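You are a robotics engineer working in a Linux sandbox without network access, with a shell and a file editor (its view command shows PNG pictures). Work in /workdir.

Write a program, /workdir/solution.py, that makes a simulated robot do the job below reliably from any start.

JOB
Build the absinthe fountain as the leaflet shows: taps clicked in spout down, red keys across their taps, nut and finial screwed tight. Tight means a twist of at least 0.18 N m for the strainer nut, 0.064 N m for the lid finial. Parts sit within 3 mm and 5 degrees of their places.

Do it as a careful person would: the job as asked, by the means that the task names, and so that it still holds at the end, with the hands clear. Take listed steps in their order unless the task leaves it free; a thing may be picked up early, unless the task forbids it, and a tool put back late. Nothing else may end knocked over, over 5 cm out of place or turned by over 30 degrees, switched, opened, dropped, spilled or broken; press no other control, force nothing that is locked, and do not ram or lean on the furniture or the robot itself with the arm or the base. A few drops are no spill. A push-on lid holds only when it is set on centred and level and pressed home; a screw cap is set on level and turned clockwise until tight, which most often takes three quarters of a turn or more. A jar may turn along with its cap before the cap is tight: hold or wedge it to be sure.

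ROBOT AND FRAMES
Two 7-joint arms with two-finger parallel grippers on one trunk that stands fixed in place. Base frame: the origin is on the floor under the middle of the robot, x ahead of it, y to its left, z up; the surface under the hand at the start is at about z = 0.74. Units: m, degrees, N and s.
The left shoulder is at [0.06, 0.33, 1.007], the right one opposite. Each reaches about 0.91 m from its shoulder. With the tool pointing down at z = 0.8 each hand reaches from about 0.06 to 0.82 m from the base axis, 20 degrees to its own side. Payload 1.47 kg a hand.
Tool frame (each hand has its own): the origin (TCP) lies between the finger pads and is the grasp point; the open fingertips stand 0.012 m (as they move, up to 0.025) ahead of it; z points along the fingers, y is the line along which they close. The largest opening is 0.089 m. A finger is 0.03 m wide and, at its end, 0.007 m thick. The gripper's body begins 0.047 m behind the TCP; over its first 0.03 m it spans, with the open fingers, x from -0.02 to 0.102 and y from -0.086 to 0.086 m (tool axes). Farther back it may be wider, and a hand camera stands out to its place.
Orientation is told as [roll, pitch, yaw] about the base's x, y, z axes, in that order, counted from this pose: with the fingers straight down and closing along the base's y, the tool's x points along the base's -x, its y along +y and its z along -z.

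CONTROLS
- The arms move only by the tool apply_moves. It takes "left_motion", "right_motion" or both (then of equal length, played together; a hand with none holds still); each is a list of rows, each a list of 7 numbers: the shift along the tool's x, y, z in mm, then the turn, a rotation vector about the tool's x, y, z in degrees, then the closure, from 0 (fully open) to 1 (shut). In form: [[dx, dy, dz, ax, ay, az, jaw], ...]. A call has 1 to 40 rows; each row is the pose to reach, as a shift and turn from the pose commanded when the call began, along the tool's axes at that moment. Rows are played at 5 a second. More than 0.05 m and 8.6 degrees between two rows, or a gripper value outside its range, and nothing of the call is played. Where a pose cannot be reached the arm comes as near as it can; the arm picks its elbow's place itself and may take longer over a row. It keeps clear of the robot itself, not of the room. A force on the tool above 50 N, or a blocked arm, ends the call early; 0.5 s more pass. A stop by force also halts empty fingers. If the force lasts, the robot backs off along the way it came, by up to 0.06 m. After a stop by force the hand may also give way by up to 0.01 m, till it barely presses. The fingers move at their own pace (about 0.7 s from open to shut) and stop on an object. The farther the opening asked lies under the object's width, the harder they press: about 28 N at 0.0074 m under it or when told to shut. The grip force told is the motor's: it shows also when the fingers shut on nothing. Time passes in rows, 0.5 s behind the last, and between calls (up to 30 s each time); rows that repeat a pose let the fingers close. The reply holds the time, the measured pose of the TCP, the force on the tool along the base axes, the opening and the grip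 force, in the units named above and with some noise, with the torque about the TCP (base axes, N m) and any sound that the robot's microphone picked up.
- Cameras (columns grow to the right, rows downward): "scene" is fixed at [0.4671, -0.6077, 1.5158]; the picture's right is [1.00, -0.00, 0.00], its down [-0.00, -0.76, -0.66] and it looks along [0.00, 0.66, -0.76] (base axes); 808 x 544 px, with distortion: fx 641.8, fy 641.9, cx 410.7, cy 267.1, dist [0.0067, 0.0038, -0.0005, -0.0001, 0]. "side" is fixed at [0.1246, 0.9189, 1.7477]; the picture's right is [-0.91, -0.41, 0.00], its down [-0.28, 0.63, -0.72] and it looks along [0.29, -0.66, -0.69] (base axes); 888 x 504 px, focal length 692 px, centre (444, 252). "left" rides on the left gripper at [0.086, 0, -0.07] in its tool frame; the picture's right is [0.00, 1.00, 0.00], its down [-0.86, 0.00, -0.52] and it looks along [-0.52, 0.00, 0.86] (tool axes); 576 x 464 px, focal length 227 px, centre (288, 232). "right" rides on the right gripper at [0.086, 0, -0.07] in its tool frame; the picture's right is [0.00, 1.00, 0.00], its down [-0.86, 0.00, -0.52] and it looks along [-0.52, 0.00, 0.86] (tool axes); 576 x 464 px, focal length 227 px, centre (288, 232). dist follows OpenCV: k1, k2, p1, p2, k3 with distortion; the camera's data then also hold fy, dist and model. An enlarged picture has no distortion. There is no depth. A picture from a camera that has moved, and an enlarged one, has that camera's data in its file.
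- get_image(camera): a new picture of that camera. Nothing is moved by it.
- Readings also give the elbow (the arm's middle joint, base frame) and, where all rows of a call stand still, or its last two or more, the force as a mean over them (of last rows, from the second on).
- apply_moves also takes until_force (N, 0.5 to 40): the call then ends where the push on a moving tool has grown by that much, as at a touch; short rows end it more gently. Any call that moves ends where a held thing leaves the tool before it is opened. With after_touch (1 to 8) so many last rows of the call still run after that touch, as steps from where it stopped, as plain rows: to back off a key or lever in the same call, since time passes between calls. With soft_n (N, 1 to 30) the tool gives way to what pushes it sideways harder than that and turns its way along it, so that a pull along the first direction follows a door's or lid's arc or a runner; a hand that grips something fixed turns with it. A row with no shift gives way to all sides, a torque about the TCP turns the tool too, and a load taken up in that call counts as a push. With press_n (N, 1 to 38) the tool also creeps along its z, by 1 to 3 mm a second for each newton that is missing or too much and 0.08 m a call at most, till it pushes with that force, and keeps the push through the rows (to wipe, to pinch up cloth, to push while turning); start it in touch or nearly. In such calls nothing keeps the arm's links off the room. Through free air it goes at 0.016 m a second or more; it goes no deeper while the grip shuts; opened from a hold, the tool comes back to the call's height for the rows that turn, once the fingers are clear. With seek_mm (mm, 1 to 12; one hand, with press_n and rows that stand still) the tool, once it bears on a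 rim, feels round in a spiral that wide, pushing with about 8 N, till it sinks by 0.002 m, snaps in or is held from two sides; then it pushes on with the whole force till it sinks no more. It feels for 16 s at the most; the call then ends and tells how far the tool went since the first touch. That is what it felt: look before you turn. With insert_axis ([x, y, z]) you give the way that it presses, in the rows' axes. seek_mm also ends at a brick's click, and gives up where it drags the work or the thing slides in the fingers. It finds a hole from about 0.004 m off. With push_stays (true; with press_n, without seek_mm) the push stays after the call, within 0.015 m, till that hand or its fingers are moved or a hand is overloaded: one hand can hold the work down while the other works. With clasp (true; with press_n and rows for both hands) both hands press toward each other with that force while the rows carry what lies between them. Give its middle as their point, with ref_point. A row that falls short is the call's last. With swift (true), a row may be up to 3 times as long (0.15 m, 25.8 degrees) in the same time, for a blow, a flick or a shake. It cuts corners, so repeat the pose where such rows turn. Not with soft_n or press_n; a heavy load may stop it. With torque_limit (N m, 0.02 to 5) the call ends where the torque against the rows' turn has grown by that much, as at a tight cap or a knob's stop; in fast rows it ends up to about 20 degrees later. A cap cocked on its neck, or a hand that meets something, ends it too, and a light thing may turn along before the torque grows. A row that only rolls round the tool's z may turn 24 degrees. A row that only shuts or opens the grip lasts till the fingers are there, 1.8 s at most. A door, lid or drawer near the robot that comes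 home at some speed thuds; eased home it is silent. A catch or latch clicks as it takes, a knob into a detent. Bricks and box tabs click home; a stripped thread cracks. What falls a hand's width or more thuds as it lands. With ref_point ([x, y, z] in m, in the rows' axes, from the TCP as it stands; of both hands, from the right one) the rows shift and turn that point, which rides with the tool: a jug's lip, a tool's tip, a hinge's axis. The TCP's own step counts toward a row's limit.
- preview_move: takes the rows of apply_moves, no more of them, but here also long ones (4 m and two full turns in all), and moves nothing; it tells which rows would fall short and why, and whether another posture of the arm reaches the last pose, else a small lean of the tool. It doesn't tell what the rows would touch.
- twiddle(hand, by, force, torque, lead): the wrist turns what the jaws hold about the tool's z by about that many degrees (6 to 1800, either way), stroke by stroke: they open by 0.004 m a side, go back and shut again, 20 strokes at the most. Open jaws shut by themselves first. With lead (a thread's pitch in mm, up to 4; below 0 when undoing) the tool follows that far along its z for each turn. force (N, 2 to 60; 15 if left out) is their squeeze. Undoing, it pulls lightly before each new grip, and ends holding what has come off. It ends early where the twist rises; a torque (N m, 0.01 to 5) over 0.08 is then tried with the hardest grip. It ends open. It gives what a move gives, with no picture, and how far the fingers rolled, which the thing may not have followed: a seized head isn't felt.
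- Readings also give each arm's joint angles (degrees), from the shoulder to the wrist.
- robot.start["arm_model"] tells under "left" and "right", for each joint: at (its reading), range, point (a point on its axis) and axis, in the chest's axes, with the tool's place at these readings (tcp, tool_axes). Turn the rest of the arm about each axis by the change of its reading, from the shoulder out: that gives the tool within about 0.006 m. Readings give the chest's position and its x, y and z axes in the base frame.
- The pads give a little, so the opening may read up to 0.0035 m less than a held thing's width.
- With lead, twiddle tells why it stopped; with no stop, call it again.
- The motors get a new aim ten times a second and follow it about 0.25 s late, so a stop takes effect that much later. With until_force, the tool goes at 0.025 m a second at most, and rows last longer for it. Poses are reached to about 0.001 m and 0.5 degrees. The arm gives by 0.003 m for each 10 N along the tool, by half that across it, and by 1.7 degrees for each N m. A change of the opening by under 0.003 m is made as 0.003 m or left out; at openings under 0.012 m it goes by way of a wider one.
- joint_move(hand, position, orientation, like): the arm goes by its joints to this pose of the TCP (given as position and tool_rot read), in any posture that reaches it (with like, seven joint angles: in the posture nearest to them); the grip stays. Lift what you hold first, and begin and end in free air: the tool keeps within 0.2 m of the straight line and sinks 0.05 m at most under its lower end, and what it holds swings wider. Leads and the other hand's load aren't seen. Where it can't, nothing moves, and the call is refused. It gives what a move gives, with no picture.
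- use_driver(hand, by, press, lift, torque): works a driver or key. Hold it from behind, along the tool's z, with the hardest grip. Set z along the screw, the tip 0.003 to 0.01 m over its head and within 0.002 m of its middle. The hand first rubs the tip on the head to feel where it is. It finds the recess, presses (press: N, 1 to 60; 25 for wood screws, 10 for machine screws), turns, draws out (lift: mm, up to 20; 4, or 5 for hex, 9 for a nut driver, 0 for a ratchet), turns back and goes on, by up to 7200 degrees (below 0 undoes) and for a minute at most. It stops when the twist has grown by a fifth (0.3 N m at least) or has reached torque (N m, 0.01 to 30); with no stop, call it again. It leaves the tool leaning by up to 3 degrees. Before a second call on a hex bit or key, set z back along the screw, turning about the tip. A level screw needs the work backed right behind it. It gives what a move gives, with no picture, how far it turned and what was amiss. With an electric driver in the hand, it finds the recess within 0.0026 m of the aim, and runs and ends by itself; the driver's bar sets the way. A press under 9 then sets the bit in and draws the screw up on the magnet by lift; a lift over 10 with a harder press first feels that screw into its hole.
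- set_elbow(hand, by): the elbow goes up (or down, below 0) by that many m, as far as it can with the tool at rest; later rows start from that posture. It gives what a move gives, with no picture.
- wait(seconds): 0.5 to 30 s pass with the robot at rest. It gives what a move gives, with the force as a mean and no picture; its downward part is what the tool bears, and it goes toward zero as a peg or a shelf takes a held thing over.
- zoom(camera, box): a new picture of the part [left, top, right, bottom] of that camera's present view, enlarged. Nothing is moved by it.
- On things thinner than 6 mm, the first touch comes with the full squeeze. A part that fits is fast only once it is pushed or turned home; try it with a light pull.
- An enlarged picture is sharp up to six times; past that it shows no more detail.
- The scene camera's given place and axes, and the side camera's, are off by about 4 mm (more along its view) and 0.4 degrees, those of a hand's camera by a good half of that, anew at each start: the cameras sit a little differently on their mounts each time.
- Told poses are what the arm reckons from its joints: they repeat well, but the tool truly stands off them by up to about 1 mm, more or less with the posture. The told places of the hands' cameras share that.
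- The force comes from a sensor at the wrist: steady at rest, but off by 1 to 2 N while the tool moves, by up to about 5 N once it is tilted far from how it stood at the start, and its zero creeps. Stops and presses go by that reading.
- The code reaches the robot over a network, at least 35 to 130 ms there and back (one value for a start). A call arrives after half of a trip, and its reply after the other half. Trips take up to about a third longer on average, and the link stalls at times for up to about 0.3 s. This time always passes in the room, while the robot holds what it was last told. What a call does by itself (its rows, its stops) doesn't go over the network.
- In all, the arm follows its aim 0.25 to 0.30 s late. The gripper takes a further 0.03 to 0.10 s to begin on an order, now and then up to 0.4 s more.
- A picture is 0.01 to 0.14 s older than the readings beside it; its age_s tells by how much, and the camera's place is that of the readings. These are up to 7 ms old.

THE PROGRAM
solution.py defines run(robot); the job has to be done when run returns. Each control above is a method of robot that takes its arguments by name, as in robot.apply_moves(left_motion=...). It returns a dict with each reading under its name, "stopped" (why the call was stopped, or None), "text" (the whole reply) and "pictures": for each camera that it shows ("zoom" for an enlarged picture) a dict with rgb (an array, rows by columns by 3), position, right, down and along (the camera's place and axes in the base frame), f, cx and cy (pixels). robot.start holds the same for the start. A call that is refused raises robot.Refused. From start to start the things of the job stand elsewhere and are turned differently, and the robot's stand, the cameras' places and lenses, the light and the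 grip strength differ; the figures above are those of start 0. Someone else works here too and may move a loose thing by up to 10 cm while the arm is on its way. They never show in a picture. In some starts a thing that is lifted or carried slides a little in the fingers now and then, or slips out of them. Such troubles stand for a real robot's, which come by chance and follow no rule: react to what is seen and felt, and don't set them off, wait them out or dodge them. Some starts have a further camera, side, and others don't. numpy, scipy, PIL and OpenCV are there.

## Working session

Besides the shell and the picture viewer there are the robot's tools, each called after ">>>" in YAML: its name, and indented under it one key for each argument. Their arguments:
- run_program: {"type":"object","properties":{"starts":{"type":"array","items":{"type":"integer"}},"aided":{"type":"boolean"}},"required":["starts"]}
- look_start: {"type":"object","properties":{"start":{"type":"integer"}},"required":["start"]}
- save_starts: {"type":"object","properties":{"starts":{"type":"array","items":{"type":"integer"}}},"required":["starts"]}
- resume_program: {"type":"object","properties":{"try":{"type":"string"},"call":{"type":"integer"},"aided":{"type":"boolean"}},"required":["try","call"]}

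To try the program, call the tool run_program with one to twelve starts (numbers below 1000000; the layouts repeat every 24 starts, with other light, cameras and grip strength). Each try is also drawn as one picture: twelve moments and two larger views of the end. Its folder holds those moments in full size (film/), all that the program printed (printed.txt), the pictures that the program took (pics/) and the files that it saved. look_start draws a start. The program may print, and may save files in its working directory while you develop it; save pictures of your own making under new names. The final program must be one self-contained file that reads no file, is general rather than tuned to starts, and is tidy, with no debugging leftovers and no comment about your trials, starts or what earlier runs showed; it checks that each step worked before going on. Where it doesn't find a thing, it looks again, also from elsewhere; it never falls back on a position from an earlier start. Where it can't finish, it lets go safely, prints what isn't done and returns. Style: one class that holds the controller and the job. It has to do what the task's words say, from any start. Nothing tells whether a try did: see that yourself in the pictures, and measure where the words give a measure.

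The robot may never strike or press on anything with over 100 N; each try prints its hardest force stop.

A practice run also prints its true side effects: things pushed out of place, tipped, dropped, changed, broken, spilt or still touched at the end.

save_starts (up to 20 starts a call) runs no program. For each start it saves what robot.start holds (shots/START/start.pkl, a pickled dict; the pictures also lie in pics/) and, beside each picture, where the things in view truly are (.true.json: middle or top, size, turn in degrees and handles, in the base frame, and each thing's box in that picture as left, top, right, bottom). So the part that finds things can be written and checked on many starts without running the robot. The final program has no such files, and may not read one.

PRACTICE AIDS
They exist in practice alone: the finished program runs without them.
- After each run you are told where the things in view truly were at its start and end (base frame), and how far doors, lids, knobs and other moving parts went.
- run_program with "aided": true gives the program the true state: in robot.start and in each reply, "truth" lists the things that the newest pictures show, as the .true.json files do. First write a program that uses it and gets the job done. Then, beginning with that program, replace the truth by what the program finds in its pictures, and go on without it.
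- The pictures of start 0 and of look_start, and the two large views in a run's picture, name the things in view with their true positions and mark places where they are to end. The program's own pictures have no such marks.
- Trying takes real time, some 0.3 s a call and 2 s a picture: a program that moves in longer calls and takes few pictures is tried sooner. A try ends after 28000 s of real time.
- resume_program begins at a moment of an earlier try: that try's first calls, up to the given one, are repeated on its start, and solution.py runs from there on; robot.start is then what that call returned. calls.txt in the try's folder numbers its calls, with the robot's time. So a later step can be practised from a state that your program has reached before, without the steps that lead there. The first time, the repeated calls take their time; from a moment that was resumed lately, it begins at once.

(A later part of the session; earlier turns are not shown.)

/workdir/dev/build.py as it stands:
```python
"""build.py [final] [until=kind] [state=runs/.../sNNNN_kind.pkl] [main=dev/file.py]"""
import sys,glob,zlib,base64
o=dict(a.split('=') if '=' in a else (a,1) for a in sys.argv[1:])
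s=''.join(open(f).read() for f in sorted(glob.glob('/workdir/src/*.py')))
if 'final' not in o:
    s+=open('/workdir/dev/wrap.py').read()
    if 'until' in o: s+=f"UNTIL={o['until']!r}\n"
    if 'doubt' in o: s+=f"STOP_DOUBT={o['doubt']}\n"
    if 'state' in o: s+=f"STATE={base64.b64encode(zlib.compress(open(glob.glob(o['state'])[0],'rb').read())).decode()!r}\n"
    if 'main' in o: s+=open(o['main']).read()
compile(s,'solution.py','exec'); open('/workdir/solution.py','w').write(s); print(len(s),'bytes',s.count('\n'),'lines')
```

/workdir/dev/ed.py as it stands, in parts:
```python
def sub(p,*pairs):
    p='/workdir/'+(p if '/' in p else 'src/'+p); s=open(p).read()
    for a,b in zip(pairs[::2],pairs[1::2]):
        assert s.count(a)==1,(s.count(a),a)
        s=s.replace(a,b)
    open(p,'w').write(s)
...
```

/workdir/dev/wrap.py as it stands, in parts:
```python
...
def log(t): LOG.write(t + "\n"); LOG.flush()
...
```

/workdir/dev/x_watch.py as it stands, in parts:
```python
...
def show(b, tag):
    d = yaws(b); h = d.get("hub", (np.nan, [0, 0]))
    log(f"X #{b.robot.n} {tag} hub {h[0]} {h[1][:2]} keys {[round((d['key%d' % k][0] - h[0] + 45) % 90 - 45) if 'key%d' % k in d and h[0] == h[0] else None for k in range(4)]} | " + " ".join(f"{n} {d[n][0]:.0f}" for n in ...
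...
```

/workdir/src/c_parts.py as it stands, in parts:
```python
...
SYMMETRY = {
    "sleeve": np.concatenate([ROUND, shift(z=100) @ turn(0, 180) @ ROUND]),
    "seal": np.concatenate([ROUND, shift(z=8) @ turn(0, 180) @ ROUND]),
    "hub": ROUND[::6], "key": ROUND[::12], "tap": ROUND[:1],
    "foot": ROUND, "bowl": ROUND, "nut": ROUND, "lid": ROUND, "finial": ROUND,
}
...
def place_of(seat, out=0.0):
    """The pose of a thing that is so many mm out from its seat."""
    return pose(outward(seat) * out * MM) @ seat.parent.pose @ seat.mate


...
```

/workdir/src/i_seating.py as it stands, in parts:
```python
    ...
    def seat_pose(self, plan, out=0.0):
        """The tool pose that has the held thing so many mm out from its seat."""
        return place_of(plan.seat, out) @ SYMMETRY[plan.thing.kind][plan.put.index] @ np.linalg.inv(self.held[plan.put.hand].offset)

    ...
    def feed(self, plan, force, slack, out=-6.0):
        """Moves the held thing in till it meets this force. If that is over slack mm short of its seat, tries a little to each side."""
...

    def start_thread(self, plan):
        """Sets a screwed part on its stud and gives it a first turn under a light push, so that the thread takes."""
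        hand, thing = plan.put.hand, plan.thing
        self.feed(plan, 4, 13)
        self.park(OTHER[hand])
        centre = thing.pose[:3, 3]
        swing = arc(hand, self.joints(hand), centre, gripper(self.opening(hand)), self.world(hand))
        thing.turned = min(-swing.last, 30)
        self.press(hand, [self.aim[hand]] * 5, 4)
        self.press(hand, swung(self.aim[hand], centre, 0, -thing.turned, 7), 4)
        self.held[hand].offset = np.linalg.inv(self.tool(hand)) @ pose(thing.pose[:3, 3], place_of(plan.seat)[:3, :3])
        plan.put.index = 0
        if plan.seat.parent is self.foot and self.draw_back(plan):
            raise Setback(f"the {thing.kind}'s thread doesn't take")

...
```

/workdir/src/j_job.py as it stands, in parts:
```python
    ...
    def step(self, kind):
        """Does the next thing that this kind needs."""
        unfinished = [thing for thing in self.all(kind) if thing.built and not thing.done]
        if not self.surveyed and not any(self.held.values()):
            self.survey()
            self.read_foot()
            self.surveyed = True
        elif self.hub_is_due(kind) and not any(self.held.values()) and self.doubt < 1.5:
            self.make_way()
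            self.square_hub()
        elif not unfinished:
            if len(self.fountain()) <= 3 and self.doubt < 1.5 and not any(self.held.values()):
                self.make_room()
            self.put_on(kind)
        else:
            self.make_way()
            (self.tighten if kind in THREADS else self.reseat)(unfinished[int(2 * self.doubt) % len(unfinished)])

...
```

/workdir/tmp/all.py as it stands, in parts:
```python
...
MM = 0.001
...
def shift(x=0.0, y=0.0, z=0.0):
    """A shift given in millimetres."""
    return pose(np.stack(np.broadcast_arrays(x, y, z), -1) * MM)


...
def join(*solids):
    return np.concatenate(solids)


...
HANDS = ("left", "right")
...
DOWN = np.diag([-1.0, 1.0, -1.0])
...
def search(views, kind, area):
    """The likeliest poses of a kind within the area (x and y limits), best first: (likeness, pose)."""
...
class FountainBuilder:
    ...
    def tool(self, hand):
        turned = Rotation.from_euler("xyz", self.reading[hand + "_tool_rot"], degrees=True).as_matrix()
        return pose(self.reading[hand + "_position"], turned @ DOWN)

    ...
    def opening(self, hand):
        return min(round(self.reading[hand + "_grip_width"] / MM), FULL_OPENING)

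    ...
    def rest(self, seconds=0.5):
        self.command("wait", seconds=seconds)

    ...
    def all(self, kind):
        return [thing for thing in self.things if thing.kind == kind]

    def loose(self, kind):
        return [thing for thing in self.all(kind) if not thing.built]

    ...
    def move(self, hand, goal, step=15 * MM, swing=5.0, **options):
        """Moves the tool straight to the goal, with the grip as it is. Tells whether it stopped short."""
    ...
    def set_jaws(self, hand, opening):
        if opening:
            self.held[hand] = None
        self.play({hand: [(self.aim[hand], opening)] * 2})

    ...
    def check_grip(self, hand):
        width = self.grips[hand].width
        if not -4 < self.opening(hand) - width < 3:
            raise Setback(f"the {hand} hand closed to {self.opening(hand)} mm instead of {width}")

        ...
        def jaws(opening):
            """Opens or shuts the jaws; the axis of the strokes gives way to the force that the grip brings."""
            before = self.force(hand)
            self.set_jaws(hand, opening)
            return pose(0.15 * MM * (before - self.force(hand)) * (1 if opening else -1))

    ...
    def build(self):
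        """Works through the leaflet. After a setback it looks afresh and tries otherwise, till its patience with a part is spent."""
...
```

View /workdir/runs/061_start18/m1058_80_nut.jpg

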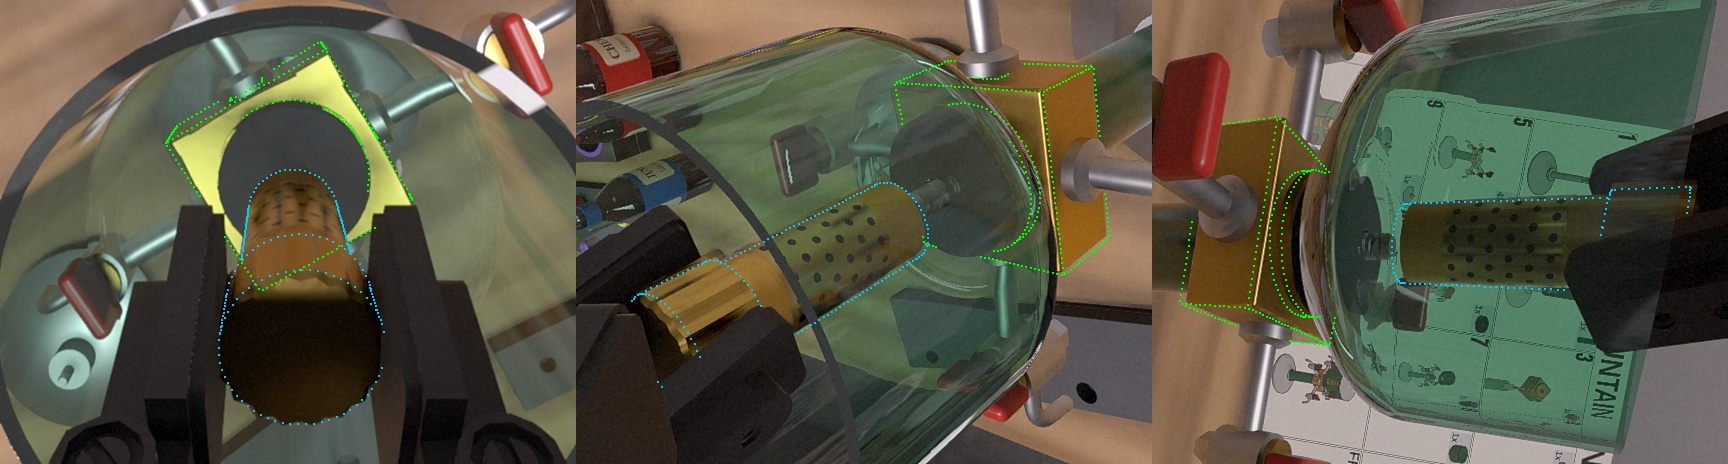

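```bash
cd /workdir; cat > dev/x_cage0.py <<'EOF'
def nut_truth(b):
    T = b.robot._r.get_image(camera="scene")["truth"]; T = T.get("things", []) if isinstance(T, dict) else T
    out = []
    for t in T:
        n = t["name"].split()[-1]
        if n in ("nut", "foot", "bowl", "hub"): out.append(f"{n} " + str({k: v for k, v in t.items() if k not in ("name", "box", "handles")}))
    log("T " + " | ".join(out))
def main(b):
    h = "left"
    b.aim = {k: b.tool(k) for k in HANDS}; b.jaws[h] = 0; b.held = {k: None for k in HANDS}
    show(b, "hover"); nut_truth(b)
    b.move(h, shift(LAT[0], LAT[1], 0) @ b.aim[h], step=2 * MM)
    b.move(h, shift(z=-DOWN_BY) @ b.aim[h], step=STEP * MM, until_force=4)
    show(b, "low"); nut_truth(b)
    if CAGE:
        b.set_jaws(h, CAGE); b.rest(1.0)
        show(b, "caged"); nut_truth(b)
        b.set_jaws(h, 0); b.rest(0.5)
        show(b, "regripped"); nut_truth(b)
    b.move(h, shift(z=5) @ b.aim[h], step=1.5 * MM, until_force=4)
    show(b, "pulled"); nut_truth(b)
EOF
cat > dev/cage.sh <<'EOF'
#!/bin/bash
# cage.sh LATX LATY DOWN CAGE STEP
cd /workdir; (sed -n '1,/^def hook/p' dev/x_watch.py | head -n -1; echo "LAT=($1,$2); DOWN_BY=$3; CAGE=$4; STEP=$5"; cat dev/x_cage0.py) > tmp/x_cage.py
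python3 dev/build.py state=runs/061_start18/s1006_nut.pkl main=tmp/x_cage.py
EOF
chmod +x dev/cage.sh; dev/cage.sh 0 0 7 31 2
```

```text
199437 bytes 2448 lines
```

>>> resume_program:
  try: "061_start18"
  call: 1059
  aided: true

```text
start 18: the program ran to its end; ended at 1904 s after 17 calls; force stops 0; side effects: af nut is still touched; picture: runs/064_start18/film.png
truly, at the start (base frame, m): stem sleeve middle [0.492, -0.14, 0.79], turned -115.0 degrees; tap hub middle [0.501, -0.051, 0.755], turned -145.0 degrees; tap key middle [0.774, 0.01, 0.756], turned -145.0 degrees; tap key middle [0.787, 0.051, 0.756], turned -80.0 degrees; tap key middle [0.382, -0.017, 0.756], turned -30.0 degrees; tap key middle [0.446, -0.199, 0.756], turned 62.0 degrees; bowl seal middle [0.665, -0.105, 0.744], turned 21.0 degrees; fountain bowl middle [0.719, 0.284, 0.782], turned 160.0 degrees; fountain lid middle [0.56, 0.257, 0.765], turned 98.0 degrees; drip tap middle [0.415, 0.269, 0.761], turned -81.0 degrees; drip tap middle [0.424, 0.218, 0.761], turned -81.0 degrees; drip tap middle [0.432, 0.166, 0.761], turned -81.0 degrees; drip tap middle [0.44, 0.115, 0.761], turned -81.0 degrees; strainer nut middle [0.511, -0.227, 0.752], turned 51.0 degrees; lid finial middle [0.574, -0.107, 0.751], turned -142.0 degrees; tap holder middle [0.434, 0.193, 0.748], turned -81.0 degrees
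truly, at the end (base frame, m): stem sleeve middle [0.62, 0.09, 0.83], turned -100.0 degrees; tap hub middle [0.62, 0.09, 0.895], turned 90.0 degrees; tap key middle [0.62, 0.019, 0.906], turned 178.0 degrees; tap key middle [0.62, 0.161, 0.906], turned 2.0 degrees; tap key middle [0.549, 0.091, 0.906], turned 89.0 degrees; tap key middle [0.691, 0.09, 0.906], turned 91.0 degrees; bowl seal middle [0.621, 0.09, 0.914], turned 39.0 degrees; fountain bowl middle [0.62, 0.091, 0.961], turned 101.0 degrees; fountain lid middle [0.56, 0.257, 0.765], turned 98.0 degrees; drip tap middle [0.561, 0.09, 0.889], turned -90.0 degrees; drip tap middle [0.62, 0.031, 0.889], turned 0.0 degrees; drip tap middle [0.62, 0.15, 0.889], turned 180.0 degrees; drip tap middle [0.679, 0.09, 0.889], turned 90.0 degrees; strainer nut middle [0.62, 0.09, 0.965], turned -30.0 degrees; lid finial middle [0.574, -0.107, 0.751], turned -142.0 degrees; fountain foot middle [0.62, 0.09, 0.837], turned -90.0 degrees
calls 1013 real 1527 cpu 2
```

```bash
cd /workdir; cut -c1-420 runs/064_start18/log.txt
```

```text
X #1006 hover hub 90.0 [0.62, 0.09] keys [1, 2, -1, -2] | foot -90 sleeve -100 bowl 101 nut -30
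T hub {'centre': [0.62, 0.09, 0.895], 'size': [0.054, 0.054, 0.03], 'yaw': 90.0, 'tilt': 0, 'foot_top_z': [0.88, 0.91]} | bowl {'centre': [0.62, 0.091, 0.961], 'size': [0.104, 0.104, 0.085], 'yaw': 101.0, 'tilt': 0, 'foot_top_z': [0.918, 1.003]} | nut {'centre': [0.619, 0.091, 0.975], 'size': [0.026, 0.026, 0.068], 'yaw': -30.0, 'tilt': 1, 'foot_top_z': [0.941, 1.01]} | foot {'centre': [0.62, 0.09, 0.837], 'size': [0
#1007 1894.8 apply [(1,[0.0,0.0,0.0,0.0,-0.0,-0.0,1.0])]  l p=[616.2,92.8,1012.6] r=[0.1,20.6,150.1] F=[0.8,0.9,-0.3] M=[-0.12,0.15,-0.08] w=26.1  
#1008 1896.4 apply [(4,[-2.5,-0.0,6.6,-0.0,-0.0,-0.0,1.0])] {'until_force': 4} l p=[616.5,92.7,1005.2] r=[0.1,20.6,150.1] F=[0.4,1.3,-0.3] M=[-0.17,0.08,-0.1] w=26.1  
X #1008 low hub 90.0 [0.62, 0.09] keys [1, 2, -1, -2] | foot -90 sleeve -100 bowl 101 nut -30
T hub {'centre': [0.62, 0.09, 0.895], 'size': [0.054, 0.054, 0.03], 'yaw': 90.0, 'tilt': 0, 'foot_top_z': [0.88, 0.91]} | bowl {'centre': [0.62, 0.091, 0.961], 'size': [0.104, 0.104, 0.085], 'yaw': 101.0, 'tilt': 0, 'foot_top_z': [0.918, 1.003]} | nut {'centre': [0.62, 0.091, 0.968], 'size': [0.026, 0.026, 0.068], 'yaw': -30.0, 'tilt': 1, 'foot_top_z': [0.934, 1.002]} | foot {'centre': [0.62, 0.09, 0.837], 'size': [0
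#1009 1898.6 apply [(2,[0.0,0.0,-0.0,0.0,-0.0,-0.0,0.7])]  l p=[616.6,92.7,1004.2] r=[0.1,20.6,150.1] F=[0.5,1.1,0.3] M=[-0.15,0.1,-0.09] w=30.3  
X #1010 caged hub 90.0 [0.62, 0.09] keys [1, 2, -1, -2] | foot -90 sleeve -100 bowl 101 nut -30
T hub {'centre': [0.62, 0.09, 0.895], 'size': [0.054, 0.054, 0.03], 'yaw': 90.0, 'tilt': 0, 'foot_top_z': [0.88, 0.91]} | bowl {'centre': [0.62, 0.091, 0.961], 'size': [0.104, 0.104, 0.085], 'yaw': 101.0, 'tilt': 0, 'foot_top_z': [0.918, 1.003]} | nut {'centre': [0.62, 0.09, 0.965], 'size': [0.026, 0.026, 0.068], 'yaw': -30.0, 'tilt': 0, 'foot_top_z': [0.931, 0.999]} | foot {'centre': [0.62, 0.09, 0.837], 'size': [0.
#1011 1901.6 apply [(2,[0.0,0.0,-0.0,0.0,-0.0,-0.0,1.0])]  l p=[616.5,92.6,1004.4] r=[0.1,20.6,150.1] F=[0.1,0.8,0.4] M=[-0.14,0.07,-0.08] w=26.1  
X #1012 regripped hub 90.0 [0.62, 0.09] keys [1, 2, -1, -2] | foot -90 sleeve -100 bowl 101 nut -30
T hub {'centre': [0.62, 0.09, 0.895], 'size': [0.054, 0.054, 0.03], 'yaw': 90.0, 'tilt': 0, 'foot_top_z': [0.88, 0.91]} | bowl {'centre': [0.62, 0.091, 0.961], 'size': [0.104, 0.104, 0.085], 'yaw': 101.0, 'tilt': 0, 'foot_top_z': [0.918, 1.003]} | nut {'centre': [0.62, 0.09, 0.965], 'size': [0.026, 0.026, 0.068], 'yaw': -30.0, 'tilt': 0, 'foot_top_z': [0.931, 0.999]} | foot {'centre': [0.62, 0.09, 0.837], 'size': [0.
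#1013 1904.2 apply [(4,[1.8,0.0,-4.7,0.0,-0.0,-0.0,1.0])] {'until_force': 4} l p=[616.6,92.6,1004.4] r=[0.1,20.6,150.1] F=[-0.3,1.0,0.3] M=[-0.12,0.09,-0.08] w=26.1 stopped in row 4 (left hand): the force on the tool changed by as much 
X #1013 pulled hub 90.0 [0.62, 0.09] keys [1, 2, -1, -2] | foot -90 sleeve -100 bowl 101 nut -30
T hub {'centre': [0.62, 0.09, 0.895], 'size': [0.054, 0.054, 0.03], 'yaw': 90.0, 'tilt': 0, 'foot_top_z': [0.88, 0.91]} | bowl {'centre': [0.62, 0.091, 0.961], 'size': [0.104, 0.104, 0.085], 'yaw': 101.0, 'tilt': 0, 'foot_top_z': [0.918, 1.003]} | nut {'centre': [0.62, 0.09, 0.965], 'size': [0.026, 0.026, 0.068], 'yaw': -30.0, 'tilt': 0, 'foot_top_z': [0.931, 0.999]} | foot {'centre': [0.62, 0.09, 0.837], 'size': [0.
```

```bash
cd /workdir; cat > dev/cg.py <<'EOF'
import sys,glob,re
f=sorted(glob.glob('/workdir/runs/*/log.txt'))[-1] if len(sys.argv)<2 else glob.glob(f'/workdir/runs/{sys.argv[1]}*/log.txt')[0]
for l in open(f):
    if l.startswith('T '):
        m=re.search(r"(nut|finial) \{'centre': (\[.*?\]).*?'yaw': (\S+), 'tilt': (\d+), 'foot_top_z': (\[.*?\])",l); print('     ',m.groups() if m else l[:100])
    elif l.startswith('#'): print(re.sub(r'\[\(.*?\)\]','',l.strip())[:210])
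    else: print(l.strip()[:110])
EOF
dev/cage.sh -2 1.5 1 31 2
```

```text
199440 bytes 2448 lines
```

>>> resume_program:
  try: "061_start18"
  call: 1059
  aided: true

```text
start 18: the program ran to its end; ended at 1904 s after 17 calls; force stops 0; side effects: none; picture: runs/065_start18/film.png
truly, at the start (base frame, m): stem sleeve middle [0.492, -0.14, 0.79], turned -115.0 degrees; tap hub middle [0.501, -0.051, 0.755], turned -145.0 degrees; tap key middle [0.774, 0.01, 0.756], turned -145.0 degrees; tap key middle [0.787, 0.051, 0.756], turned -80.0 degrees; tap key middle [0.382, -0.017, 0.756], turned -30.0 degrees; tap key middle [0.446, -0.199, 0.756], turned 62.0 degrees; bowl seal middle [0.665, -0.105, 0.744], turned 21.0 degrees; fountain bowl middle [0.719, 0.284, 0.782], turned 160.0 degrees; fountain lid middle [0.56, 0.257, 0.765], turned 98.0 degrees; drip tap middle [0.415, 0.269, 0.761], turned -81.0 degrees; drip tap middle [0.424, 0.218, 0.761], turned -81.0 degrees; drip tap middle [0.432, 0.166, 0.761], turned -81.0 degrees; drip tap middle [0.44, 0.115, 0.761], turned -81.0 degrees; strainer nut middle [0.511, -0.227, 0.752], turned 51.0 degrees; lid finial middle [0.574, -0.107, 0.751], turned -142.0 degrees; tap holder middle [0.434, 0.193, 0.748], turned -81.0 degrees
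truly, at the end (base frame, m): stem sleeve middle [0.62, 0.09, 0.83], turned -100.0 degrees; tap hub middle [0.62, 0.09, 0.895], turned 90.0 degrees; tap key middle [0.62, 0.019, 0.906], turned 178.0 degrees; tap key middle [0.62, 0.161, 0.906], turned 2.0 degrees; tap key middle [0.549, 0.091, 0.906], turned 89.0 degrees; tap key middle [0.691, 0.09, 0.906], turned 91.0 degrees; bowl seal middle [0.621, 0.09, 0.914], turned 39.0 degrees; fountain bowl middle [0.62, 0.091, 0.961], turned 101.0 degrees; fountain lid middle [0.56, 0.257, 0.765], turned 98.0 degrees; drip tap middle [0.561, 0.09, 0.889], turned -90.0 degrees; drip tap middle [0.62, 0.031, 0.889], turned 0.0 degrees; drip tap middle [0.62, 0.15, 0.889], turned 180.0 degrees; drip tap middle [0.679, 0.09, 0.889], turned 90.0 degrees; strainer nut middle [0.607, 0.102, 0.966], turned -28.0 degrees; lid finial middle [0.574, -0.107, 0.751], turned -142.0 degrees; fountain foot middle [0.62, 0.09, 0.837], turned -90.0 degrees
calls 1013 real 16 cpu 1
```

```bash
cd /workdir; python3 dev/cg.py
```

```text
X #1006 hover hub 90.0 [0.62, 0.09] keys [1, 2, -1, -2] | foot -90 sleeve -100 bowl 101 nut -30
      ('nut', '[0.619, 0.091, 0.975]', '-30.0', '1', '[0.941, 1.01]')
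#1007 1895.8 apply   l p=[614.4,94.4,1011.2] r=[0.1,20.6,150.1] F=[0.6,0.8,0.0] M=[-0.09,0.12,-0.07] w=26.1
#1008 1896.6 apply  {'until_force': 4} l p=[614.4,94.3,1011.0] r=[0.1,20.6,150.1] F=[0.5,0.8,0.0] M=[-0.09,0.11,-0.07] w=26.1
X #1008 low hub 90.0 [0.62, 0.09] keys [1, 2, -1, -2] | foot -90 sleeve -100 bowl 101 nut -30
      ('nut', '[0.618, 0.092, 0.974]', '-30.0', '1', '[0.939, 1.008]')
#1009 1898.0 apply   l p=[614.4,94.3,1010.9] r=[0.1,20.6,150.1] F=[0.4,0.6,0.6] M=[-0.07,0.1,-0.06] w=30.3
X #1010 caged hub 90.0 [0.62, 0.09] keys [1, 2, -1, -2] | foot -90 sleeve -100 bowl 101 nut -28
      ('nut', '[0.607, 0.102, 0.966]', '-28.0', '41', '[0.931, 1.002]')
#1011 1901.1 apply   l p=[614.4,94.3,1010.9] r=[0.1,20.6,150.1] F=[0.5,0.7,0.6] M=[-0.09,0.1,-0.07] w=0.0
X #1012 regripped hub 90.0 [0.62, 0.09] keys [1, 2, -1, -2] | foot -90 sleeve -100 bowl 101 nut -28
      ('nut', '[0.607, 0.102, 0.966]', '-28.0', '41', '[0.931, 1.002]')
#1013 1903.8 apply  {'until_force': 4} l p=[614.1,94.5,1015.7] r=[0.1,20.6,150.1] F=[0.2,1.1,0.3] M=[-0.14,0.05,-0.08] w=0.0
X #1013 pulled hub 90.0 [0.62, 0.09] keys [1, 2, -1, -2] | foot -90 sleeve -100 bowl 101 nut -28
      ('nut', '[0.607, 0.102, 0.966]', '-28.0', '41', '[0.931, 1.002]')
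```

```bash
cd /workdir; dev/cage.sh -2.5 1.5 7.5 31 2
```

```text
199444 bytes 2448 lines
```

>>> resume_program:
  try: "061_start18"
  call: 1059
  aided: true

```text
start 18: the program ran to its end; ended at 1905 s after 17 calls; force stops 0; side effects: none; picture: runs/066_start18/film.png
truly, at the start (base frame, m): stem sleeve middle [0.492, -0.14, 0.79], turned -115.0 degrees; tap hub middle [0.501, -0.051, 0.755], turned -145.0 degrees; tap key middle [0.774, 0.01, 0.756], turned -145.0 degrees; tap key middle [0.787, 0.051, 0.756], turned -80.0 degrees; tap key middle [0.382, -0.017, 0.756], turned -30.0 degrees; tap key middle [0.446, -0.199, 0.756], turned 62.0 degrees; bowl seal middle [0.665, -0.105, 0.744], turned 21.0 degrees; fountain bowl middle [0.719, 0.284, 0.782], turned 160.0 degrees; fountain lid middle [0.56, 0.257, 0.765], turned 98.0 degrees; drip tap middle [0.415, 0.269, 0.761], turned -81.0 degrees; drip tap middle [0.424, 0.218, 0.761], turned -81.0 degrees; drip tap middle [0.432, 0.166, 0.761], turned -81.0 degrees; drip tap middle [0.44, 0.115, 0.761], turned -81.0 degrees; strainer nut middle [0.511, -0.227, 0.752], turned 51.0 degrees; lid finial middle [0.574, -0.107, 0.751], turned -142.0 degrees; tap holder middle [0.434, 0.193, 0.748], turned -81.0 degrees
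truly, at the end (base frame, m): stem sleeve middle [0.62, 0.09, 0.83], turned -100.0 degrees; tap hub middle [0.62, 0.09, 0.895], turned 90.0 degrees; tap key middle [0.62, 0.019, 0.906], turned 178.0 degrees; tap key middle [0.62, 0.161, 0.906], turned 2.0 degrees; tap key middle [0.549, 0.091, 0.906], turned 89.0 degrees; tap key middle [0.691, 0.09, 0.906], turned 91.0 degrees; bowl seal middle [0.621, 0.09, 0.914], turned 39.0 degrees; fountain bowl middle [0.62, 0.091, 0.961], turned 101.0 degrees; fountain lid middle [0.56, 0.257, 0.765], turned 98.0 degrees; drip tap middle [0.561, 0.09, 0.889], turned -90.0 degrees; drip tap middle [0.62, 0.031, 0.889], turned 0.0 degrees; drip tap middle [0.62, 0.15, 0.889], turned 180.0 degrees; drip tap middle [0.679, 0.09, 0.889], turned 90.0 degrees; strainer nut middle [0.604, 0.101, 0.961], turned -31.0 degrees; lid finial middle [0.574, -0.107, 0.751], turned -142.0 degrees; fountain foot middle [0.62, 0.09, 0.837], turned -90.0 degrees
calls 1013 real 20 cpu 1
```

```bash
cd /workdir; python3 dev/cg.py; dev/cage.sh -1.2 0.7 1 31 2
```

```text
X #1006 hover hub 90.0 [0.62, 0.09] keys [1, 2, -1, -2] | foot -90 sleeve -100 bowl 101 nut -30
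      ('nut', '[0.619, 0.091, 0.975]', '-30.0', '1', '[0.941, 1.01]')
#1007 1895.8 apply   l p=[613.6,94.4,1011.2] r=[0.1,20.6,150.1] F=[0.4,1.0,-0.1] M=[-0.13,0.09,-0.08] w=26.1
#1008 1897.2 apply  {'until_force': 4} l p=[613.7,94.3,1005.1] r=[0.1,20.7,150.1] F=[0.1,0.9,2.5] M=[-0.11,0.05,-0.06] w=26.1
X #1008 low hub 90.0 [0.62, 0.09] keys [1, 2, -1, -2] | foot -90 sleeve -100 bowl 101 nut -30
      ('nut', '[0.617, 0.092, 0.968]', '-30.0', '1', '[0.934, 1.002]')
#1009 1898.6 apply   l p=[613.6,94.2,1004.1] r=[0.1,20.7,150.1] F=[0.4,1.1,0.4] M=[-0.15,0.09,-0.08] w=30.3
X #1010 caged hub 90.0 [0.62, 0.09] keys [1, 2, -1, -2] | foot -90 sleeve -100 bowl 101 nut -31
      ('nut', '[0.604, 0.101, 0.961]', '-31.0', '36', '[0.926, 0.997]')
#1011 1901.7 apply   l p=[613.6,94.2,1004.1] r=[0.1,20.7,150.1] F=[0.4,1.2,0.2] M=[-0.16,0.09,-0.08] w=0.0
X #1012 regripped hub 90.0 [0.62, 0.09] keys [1, 2, -1, -2] | foot -90 sleeve -100 bowl 101 nut -31
      ('nut', '[0.604, 0.101, 0.961]', '-31.0', '36', '[0.926, 0.997]')
#1013 1904.4 apply  {'until_force': 4} l p=[613.7,94.5,1009.2] r=[0.1,20.8,150.1] F=[0.6,1.2,0.4] M=[-0.16,0.11,-0.09] w=0.0
X #1013 pulled hub 90.0 [0.62, 0.09] keys [1, 2, -1, -2] | foot -90 sleeve -100 bowl 101 nut -31
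      ('nut', '[0.604, 0.101, 0.961]', '-31.0', '36', '[0.926, 0.997]')
199442 bytes 2448 lines
```

>>> resume_program:
  try: "061_start18"
  call: 1059
  aided: true

```text
start 18: the program ran to its end; ended at 1904 s after 17 calls; force stops 0; side effects: af nut is still touched; picture: runs/067_start18/film.png
truly, at the start (base frame, m): stem sleeve middle [0.492, -0.14, 0.79], turned -115.0 degrees; tap hub middle [0.501, -0.051, 0.755], turned -145.0 degrees; tap key middle [0.774, 0.01, 0.756], turned -145.0 degrees; tap key middle [0.787, 0.051, 0.756], turned -80.0 degrees; tap key middle [0.382, -0.017, 0.756], turned -30.0 degrees; tap key middle [0.446, -0.199, 0.756], turned 62.0 degrees; bowl seal middle [0.665, -0.105, 0.744], turned 21.0 degrees; fountain bowl middle [0.719, 0.284, 0.782], turned 160.0 degrees; fountain lid middle [0.56, 0.257, 0.765], turned 98.0 degrees; drip tap middle [0.415, 0.269, 0.761], turned -81.0 degrees; drip tap middle [0.424, 0.218, 0.761], turned -81.0 degrees; drip tap middle [0.432, 0.166, 0.761], turned -81.0 degrees; drip tap middle [0.44, 0.115, 0.761], turned -81.0 degrees; strainer nut middle [0.511, -0.227, 0.752], turned 51.0 degrees; lid finial middle [0.574, -0.107, 0.751], turned -142.0 degrees; tap holder middle [0.434, 0.193, 0.748], turned -81.0 degrees
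truly, at the end (base frame, m): stem sleeve middle [0.62, 0.09, 0.83], turned -100.0 degrees; tap hub middle [0.62, 0.09, 0.895], turned 90.0 degrees; tap key middle [0.62, 0.019, 0.906], turned 178.0 degrees; tap key middle [0.62, 0.161, 0.906], turned 2.0 degrees; tap key middle [0.549, 0.091, 0.906], turned 89.0 degrees; tap key middle [0.691, 0.09, 0.906], turned 91.0 degrees; bowl seal middle [0.62, 0.09, 0.914], turned 39.0 degrees; fountain bowl middle [0.62, 0.091, 0.961], turned 101.0 degrees; fountain lid middle [0.56, 0.257, 0.765], turned 98.0 degrees; drip tap middle [0.56, 0.09, 0.889], turned -90.0 degrees; drip tap middle [0.62, 0.031, 0.889], turned 0.0 degrees; drip tap middle [0.62, 0.15, 0.889], turned 180.0 degrees; drip tap middle [0.679, 0.09, 0.889], turned 90.0 degrees; strainer nut middle [0.62, 0.09, 0.965], turned -32.0 degrees; lid finial middle [0.574, -0.107, 0.751], turned -142.0 degrees; fountain foot middle [0.62, 0.09, 0.837], turned -90.0 degrees
calls 1013 real 26 cpu 1
```

```bash
cd /workdir; python3 dev/cg.py
```

```text
X #1006 hover hub 90.0 [0.62, 0.09] keys [1, 2, -1, -2] | foot -90 sleeve -100 bowl 101 nut -30
      ('nut', '[0.619, 0.091, 0.975]', '-30.0', '1', '[0.941, 1.01]')
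#1007 1895.6 apply   l p=[614.9,93.3,1011.3] r=[0.1,20.6,150.1] F=[0.5,1.0,-0.3] M=[-0.12,0.11,-0.08] w=26.1
#1008 1896.4 apply  {'until_force': 4} l p=[614.8,93.3,1011.1] r=[0.1,20.6,150.1] F=[0.5,0.9,-0.1] M=[-0.11,0.12,-0.07] w=26.1
X #1008 low hub 90.0 [0.62, 0.09] keys [1, 2, -1, -2] | foot -90 sleeve -100 bowl 101 nut -30
      ('nut', '[0.618, 0.091, 0.974]', '-30.0', '1', '[0.939, 1.008]')
#1009 1897.8 apply   l p=[614.8,93.3,1011.1] r=[0.1,20.6,150.1] F=[0.5,1.0,0.4] M=[-0.13,0.1,-0.07] w=30.3
X #1010 caged hub 90.0 [0.62, 0.09] keys [1, 2, -1, -2] | foot -90 sleeve -100 bowl 101 nut -32
      ('nut', '[0.62, 0.09, 0.965]', '-32.0', '0', '[0.931, 0.999]')
#1011 1900.7 apply   l p=[614.9,93.4,1011.1] r=[0.2,20.6,150.1] F=[0.6,1.1,0.6] M=[-0.13,0.11,-0.08] w=26.1
X #1012 regripped hub 90.0 [0.62, 0.09] keys [1, 2, -1, -2] | foot -90 sleeve -100 bowl 101 nut -32
      ('nut', '[0.62, 0.09, 0.965]', '-32.0', '0', '[0.931, 0.999]')
#1013 1903.4 apply  {'until_force': 4} l p=[614.9,93.4,1011.1] r=[0.2,20.6,150.1] F=[0.1,1.1,0.3] M=[-0.11,0.15,-0.07] w=26.1 stopped in row 4 (left hand): the force on the tool changed by as much
X #1013 pulled hub 90.0 [0.62, 0.09] keys [1, 2, -1, -2] | foot -90 sleeve -100 bowl 101 nut -32
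      ('nut', '[0.62, 0.09, 0.965]', '-32.0', '0', '[0.931, 0.999]')
```

```bash
cd /workdir; for r in 058_start26 058_start37 058_start54 058_start60 058_start35 060_start37; do echo $r; grep -E "^X |^== take (nut|lid|finial|bowl|seal)" runs/$r/log.txt | awk '/take seal/{p=1} p||FILENAME~/060/' | sed -E 's/\[0\.[0-9]+, -?0\.[0-9]+\]//; s/ at .*//; s/\|.*//' | awk '{k=$0; sub(/.*keys/,"",k); if ($0 ~ /take/ ) {print; next} if (k!=last) print; last=k}' | head -24; done 2>&1 | cut -c1-80 | paste - - | column -t -s$'\t'
```

```text
bash: column: command not found
```

```bash
cd /workdir; cat > tmp/ky.py <<'EOF'
import re,sys
for r in sys.argv[1:]:
    last=None; kind=''; o=[]; prev=''
    for l in open(f'/workdir/runs/{r}/log.txt'):
        m=re.match(r'== step (\w+)',l)
        if m: kind=m[1]
        m=re.match(r'X #(\d+) (\S+) hub.*keys (\[.*?\])',l)
        if m and 'None' not in m[3]:
            k=eval(m[3])
            if last and max(abs(a-b) for a,b in zip(k,last))>1: o.append(f"{kind}:{prev}>{m[2]} {last}->{k}")
            last=k; prev=m[2]
    print(r,*o,sep='\n   ')
EOF
python3 tmp/ky.py 058_start26 058_start37 058_start54 058_start60 058_start35 060_start37
```

```text
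058_start26
   finial:pre-turn_tight>turn_tight [-1, 1, 1, 0]->[2, 2, 0, 1]
   key:pre-sweep_round>sweep_round [2, 2, 0, 1]->[9, 12, 2, 14]
   key:pre-sweep_round>sweep_round [9, 12, 2, 14]->[11, 22, 12, 11]
   key:pre-sweep_round>sweep_round [11, 22, 12, 11]->[13, 34, 11, 11]
   key:pre-sweep_round>sweep_round [13, 34, 11, 11]->[34, 11, -39, 14]
   key:approve>pre-feed [34, 11, -39, 14]->[34, 1, -39, 14]
   key:approve>pre-feed [34, 1, -39, 14]->[35, 1, -39, 0]
   key:approve>set_right [34, 1, -39, -1]->[34, 1, 23, 0]
   key:approve>pre-feed [34, 1, 23, 0]->[34, 1, -1, 0]
   key:approve>set_right [34, 1, -1, 0]->[17, 1, -1, 0]
   key:approve>pre-feed [17, 1, -1, 0]->[0, 2, -1, 0]
   key:approve>pre-feed [0, 1, -1, 0]->[-4, 1, -1, 0]
058_start37
   nut:approve>pre-feed [-1, -1, 1, -1]->[-1, -1, 3, -1]
   finial:start_thread>pre-turn_tight [-1, -1, 3, -2]->[18, -3, 13, -8]
   finial:pre-turn_tight>pre-turn_tight [18, -3, 13, -8]->[22, -3, 14, -9]
   key:approve>pre-feed [21, -3, 14, -9]->[21, -3, 14, 0]
   key:approve>pre-feed [22, -3, 14, 0]->[21, 0, 14, 0]
   key:pre-sweep_round>sweep_round [21, 0, 14, 0]->[30, 7, 13, 2]
   key:pre-sweep_round>sweep_round [30, 7, 13, 2]->[10, 11, 4, 33]
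   key:pre-sweep_round>approve [10, 11, 4, 33]->[11, 11, 8, 33]
   key:approve>pre-feed [11, 11, 8, 33]->[11, 11, 0, 33]
   key:approve>pre-feed [11, 12, 0, 33]->[0, 12, 0, 33]
   key:approve>set_right [1, 12, 0, 34]->[1, 12, 0, 12]
   key:approve>pre-feed [1, 12, 0, 12]->[0, 11, -1, -1]
   key:approve>pre-feed [0, 11, -1, -1]->[1, 0, 0, 0]
   key:pre-sweep_round>sweep_round [0, 0, 0, 0]->[0, 0, 2, 3]
   key:pre-sweep_round>sweep_round [0, 0, 2, 3]->[4, 3, 3, 5]
   key:approve>pre-feed [4, 3, 3, 5]->[4, 3, 3, 0]
   key:approve>pre-feed [5, 3, 3, 0]->[5, 3, 1, 0]
   key:pre-sweep_round>sweep_round [5, 3, 1, 0]->[8, 5, 1, 2]
   key:pre-sweep_round>sweep_round [8, 5, 1, 2]->[6, 1, 3, 10]
   key:approve>pre-feed [6, 1, 3, 10]->[-1, 2, 3, 10]
   key:approve>pre-feed [-2, 1, 2, 10]->[-1, 1, 2, 0]
058_start54
   key:pre-feed>feed [0, 1, 1, 0]->[0, 0, 0, -2]
   key:pre-sweep_round>sweep_round [0, 1, -1, -1]->[4, 3, -1, 0]
   key:pre-sweep_round>approve [4, 3, -1, 0]->[6, 31, -42, 6]
   key:approve>pre-feed [6, 31, -42, 6]->[5, 1, -42, 6]
   key:pre-sweep_round>sweep_round [5, 1, -42, 6]->[10, 3, -39, 11]
   key:pre-sweep_round>approve [10, 3, -39, 11]->[-5, -44, -4, 14]
   key:pre-sweep_round>approve [-5, -44, -4, 14]->[-3, -44, -7, 2]
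   key:pre-sweep_round>sweep_round [-3, -44, -7, 2]->[-45, -8, 6, -2]
   key:pre-sweep_round>approve [-45, -8, 6, -2]->[-11, -29, 9, 32]
   key:approve>set_right [-11, -29, 9, 32]->[-11, -28, 9, -29]
   key:approve>pre-feed [-11, -28, 9, -29]->[-11, -28, 9, 0]
   key:pre-sweep_round>sweep_round [-11, -28, 9, 0]->[-11, -27, 12, 2]
   key:pre-sweep_round>sweep_round [-11, -27, 12, 2]->[-27, 11, 3, -12]
   key:approve>set_right [-26, 12, 3, -11]->[-26, 38, 3, -11]
   key:approve>set_right [-26, 38, 3, -11]->[-26, -26, 3, -11]
   key:approve>pre-feed [-26, -26, 3, -11]->[-27, 3, 2, -12]
   key:pre-sweep_round>sweep_round [-27, 3, 2, -12]->[-28, 5, 0, -12]
   key:pre-sweep_round>sweep_round [-28, 5, 0, -12]->[8, 1, -11, -27]
058_start60
   key:pre-sweep_round>sweep_round [1, 0, 1, -1]->[5, 2, 3, 1]
   key:pre-sweep_round>sweep_round [5, 2, 3, 1]->[6, 6, 2, 10]
   key:pre-sweep_round>sweep_round [6, 6, 2, 10]->[12, 11, 4, 9]
   key:pre-sweep_round>sweep_round [12, 11, 4, 9]->[11, 6, 11, 13]
   key:approve>pre-feed [11, 6, 11, 13]->[12, -1, 12, 14]
   key:approve>pre-feed [12, -1, 12, 14]->[11, -1, 11, -1]
   key:approve>pre-feed [11, -1, 11, -1]->[11, -1, 0, -1]
   key:approve>pre-feed [11, -1, 0, -1]->[0, -1, 0, -1]
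058_start35
   finial:pre-turn_tight>pre-turn_tight [1, 0, -3, 0]->[1, -25, -3, 1]
   key:approve>pre-feed [1, -26, -4, 0]->[0, -26, -1, 0]
   key:approve>pre-feed [0, -26, -1, 0]->[2, 1, 0, 1]
   key:pre-sweep_round>sweep_round [1, 1, 0, 1]->[12, 1, 9, 11]
   key:approve>pre-feed [11, 1, 9, 11]->[11, 1, 9, 0]
   key:approve>pre-feed [11, 1, 9, 0]->[11, 1, -2, 0]
   key:pre-sweep_round>sweep_round [11, 1, -2, 0]->[13, 12, -2, 2]
   key:pre-sweep_round>sweep_round [13, 12, -2, 2]->[11, -2, 5, 12]
   key:approve>pre-feed [11, -2, 5, 12]->[1, -2, 5, 12]
   key:approve>pre-feed [1, -2, 5, 12]->[1, -2, 0, 12]
   key:approve>pre-feed [1, -2, 0, 12]->[1, -2, 1, 0]
060_start37
```

```bash
cd /workdir/dev; cat ed.py t15.py; sed -n 1,25p t10.py; cat > /tmp/e1.py <<'EOF'
from ed import *
sub('i_seating', '''    def start_thread(self, plan):
        """Sets a screwed part on its stud and gives it a first turn under a light push, so that the thread takes."""
        hand, thing = plan.put.hand, plan.thing
        self.feed(plan, 4, 13)
''', '''    def settle(self, plan):
        """Lets the nut slide onto its stud between loosened pads; in a firm grip it would jolt the keys as the thread takes.

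        Tells whether it came so far without a touch.
        """
        hand = plan.put.hand
        if self.move(hand, self.seat_pose(plan, 13.5), step=MM, until_force=2.5):
            return False
        hold = self.held[hand]
        self.set_jaws(hand, self.opening(hand) + 5)
        self.rest()
        self.set_jaws(hand, 0)
        self.check_grip(hand)
        hold.offset = np.linalg.inv(self.tool(hand)) @ place_of(plan.seat, 8) @ SYMMETRY["nut"][plan.put.index]
        self.held[hand] = hold
        return True

    def start_thread(self, plan):
        """Sets a screwed part on its stud and gives it a first turn under a light push, so that the thread takes."""
        hand, thing = plan.put.hand, plan.thing
        if thing.kind != "nut" or not self.settle(plan):
            self.feed(plan, 4, 13)
''')
sub('j_job' if False else 'j_job', '''        unfinished = [thing for thing in self.all(kind) if thing.built and not thing.done]
''', '''        due = [thing for thing in self.all(kind) if thing.built and not thing.done] + [None] * bool(self.loose(kind))
        unfinished = due[int(2 * self.doubt) % len(due)] if due and not any(self.held.values()) else None
''', '''(unfinished[int(2 * self.doubt) % len(unfinished)])''', '''(unfinished)''')
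EOF
cp /tmp/e1.py e_tmp.py; python3 e_tmp.py; grep -n "def step" -A22 ../src/j_job.py
```

```text
def sub(p,*pairs):
    p='/workdir/'+(p if '/' in p else 'src/'+p); s=open(p).read()
    for a,b in zip(pairs[::2],pairs[1::2]):
        assert s.count(a)==1,(s.count(a),a)
        s=s.replace(a,b)
    open(p,'w').write(s)
def span(f,a,b,new):
    p='/workdir/src/'+f; s=open(p).read(); assert s.count(a)==1,(a,s.count(a)); i=s.index(a); j=s.index(b,i) if b else len(s); open(p,'w').write(s[:i]+new+s[j:])
from t10 import *
for f in sys.argv[1:]:
    b=mk(f); b.ground(); kind=f.split('_')[-1]; seats=seats_for(kind,b.fountain()); t=time.time()
    things=list(filter(b.holder,b.loose(kind))) or b.loose(kind)
    for h in HANDS:
        if b.held[h]: b.reading[h+'_grip_width']=0.006
    p=b.choose(things,seats)
    print(f,len(things),len(seats),p and (p.thing.pose[:3,3].round(3),place_of(p.seat)[:3,3].round(3),p.put.hand,p.put.grip.width,round(p.cost,1)),f'{time.time()-t:.0f}s',flush=True)
    if not p:
        t=time.time(); print(' backed',[(q.hand,q.grip.width,lean(q.tool)) for q in b.backed_seatings(things[0],seats)],f'{time.time()-t:.0f}s')
        for rest in [(UPRIGHT,0)]+RESTS[kind]:
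            t=time.time(); print('  stopover',bool(b.stopover(things[0],seats,rest)),f'{time.time()-t:.0f}s')
        t=time.time(); r=b.relay(things[0],seats); print('  relay',r and (r.pick.hand,r.put.hand,r.put.grip.width),f'{time.time()-t:.0f}s')
from lib import *
import copy,time
def mk(f):
    st=loadp(glob.glob('/workdir/runs/'+f+'*')[0])[1]
    b=FountainBuilder.__new__(FountainBuilder); b.__dict__.update(st); b.reading={}; b.doubt=0
    for h in HANDS:
        q=follow(h,pose((0.36, 0.48 * SIDE[h], 1.12), rot(2, 180 + 20 * SIDE[h]) @ rot(1, 10) @ DOWN)[None,None])[1][0,0]
        b.reading[h+'_joint angles']=q; b.reading[h+'_grip_width']=0.0887
    return b
lean=lambda T: round(angle(T[:3,2],-Z))
if __name__=='__main__':
  for f in sys.argv[1:]:
    b=mk(f); t=time.time(); c=b.foot.pose[:3,3]
    try:
        left=90; o=''
        while left:
            P=next(filter(None,(b.plan_sweep(s) for s in range(left,0,-30))),None)
            if not P: o+='NONE'; break
            p,v=P.push,P.pivot; o+=f'[{P.sweep} push {p.hand} lean {lean(p.tool)} at {heading(p.tool[:3,3]-c):.0f}; pivot {lean(v.tool)} {P.ahead}]'; left-=P.sweep
            b.relocate(b.foot,about(c,4-P.sweep)@b.foot.pose)
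    except Setback as e: o=str(e)
    print(f,c.round(2),o,f'{time.time()-t:.0f}s',[(round(heading(k.pose[:3,3]-c)),len(b.any_seatings(k,[k.seat]))) for k in b.all('key')],flush=True)
172:    def step(self, kind):
173-        """Does the next thing that this kind needs."""
174-        unfinished = [thing for thing in self.all(kind) if thing.built and not thing.done]
175-        if not self.surveyed and not any(self.held.values()):
176-            self.survey()
177-            self.read_foot()
178-            self.surveyed = True
179-        elif self.hub_is_due(kind) and not any(self.held.values()) and self.doubt < 1.5:
180-            self.make_way()
181-            self.square_hub()
182-        elif not unfinished:
183-            if len(self.fountain()) <= 3 and self.doubt < 1.5 and not any(self.held.values()):
184-                self.make_room()
185-            self.put_on(kind)
186-        else:
187-            self.make_way()
188-            (self.tighten if kind in THREADS else self.reseat)(unfinished[int(2 * self.doubt) % len(unfinished)])
189-
190-    def build(self):
191-        """Works through the leaflet. After a setback it looks afresh and tries otherwise, till its patience with a part is spent."""
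192-        setbacks = Counter()
193-        while self.undone():
194-            kind = self.undone()[0]Traceback (most recent call last):
  File "/workdir/dev/e_tmp.py", line 2, in <module>
    sub('i_seating', '''    def start_thread(self, plan):
    ~~~^^^^^^^^^^^^^^^^^^^^^^^^^^^^^^^^^^^^^^^^^^^^^^^^^^
            """Sets a screwed part on its stud and gives it a first turn under a light push, so that the thread takes."""
            ^^^^^^^^^^^^^^^^^^^^^^^^^^^^^^^^^^^^^^^^^^^^^^^^^^^^^^^^^^^^^^^^^^^^^^^^^^^^^^^^^^^^^^^^^^^^^^^^^^^^^^^^^^^^^
    ...<23 lines>...
                self.feed(plan, 4, 13)
                ^^^^^^^^^^^^^^^^^^^^^^
    ''')
    ^^^^
  File "/workdir/dev/ed.py", line 2, in sub
    p='/workdir/'+(p if '/' in p else 'src/'+p); s=open(p).read()
                                                   ~~~~^^^
FileNotFoundError: [Errno 2] No such file or directory: '/workdir/src/i_seating'
```

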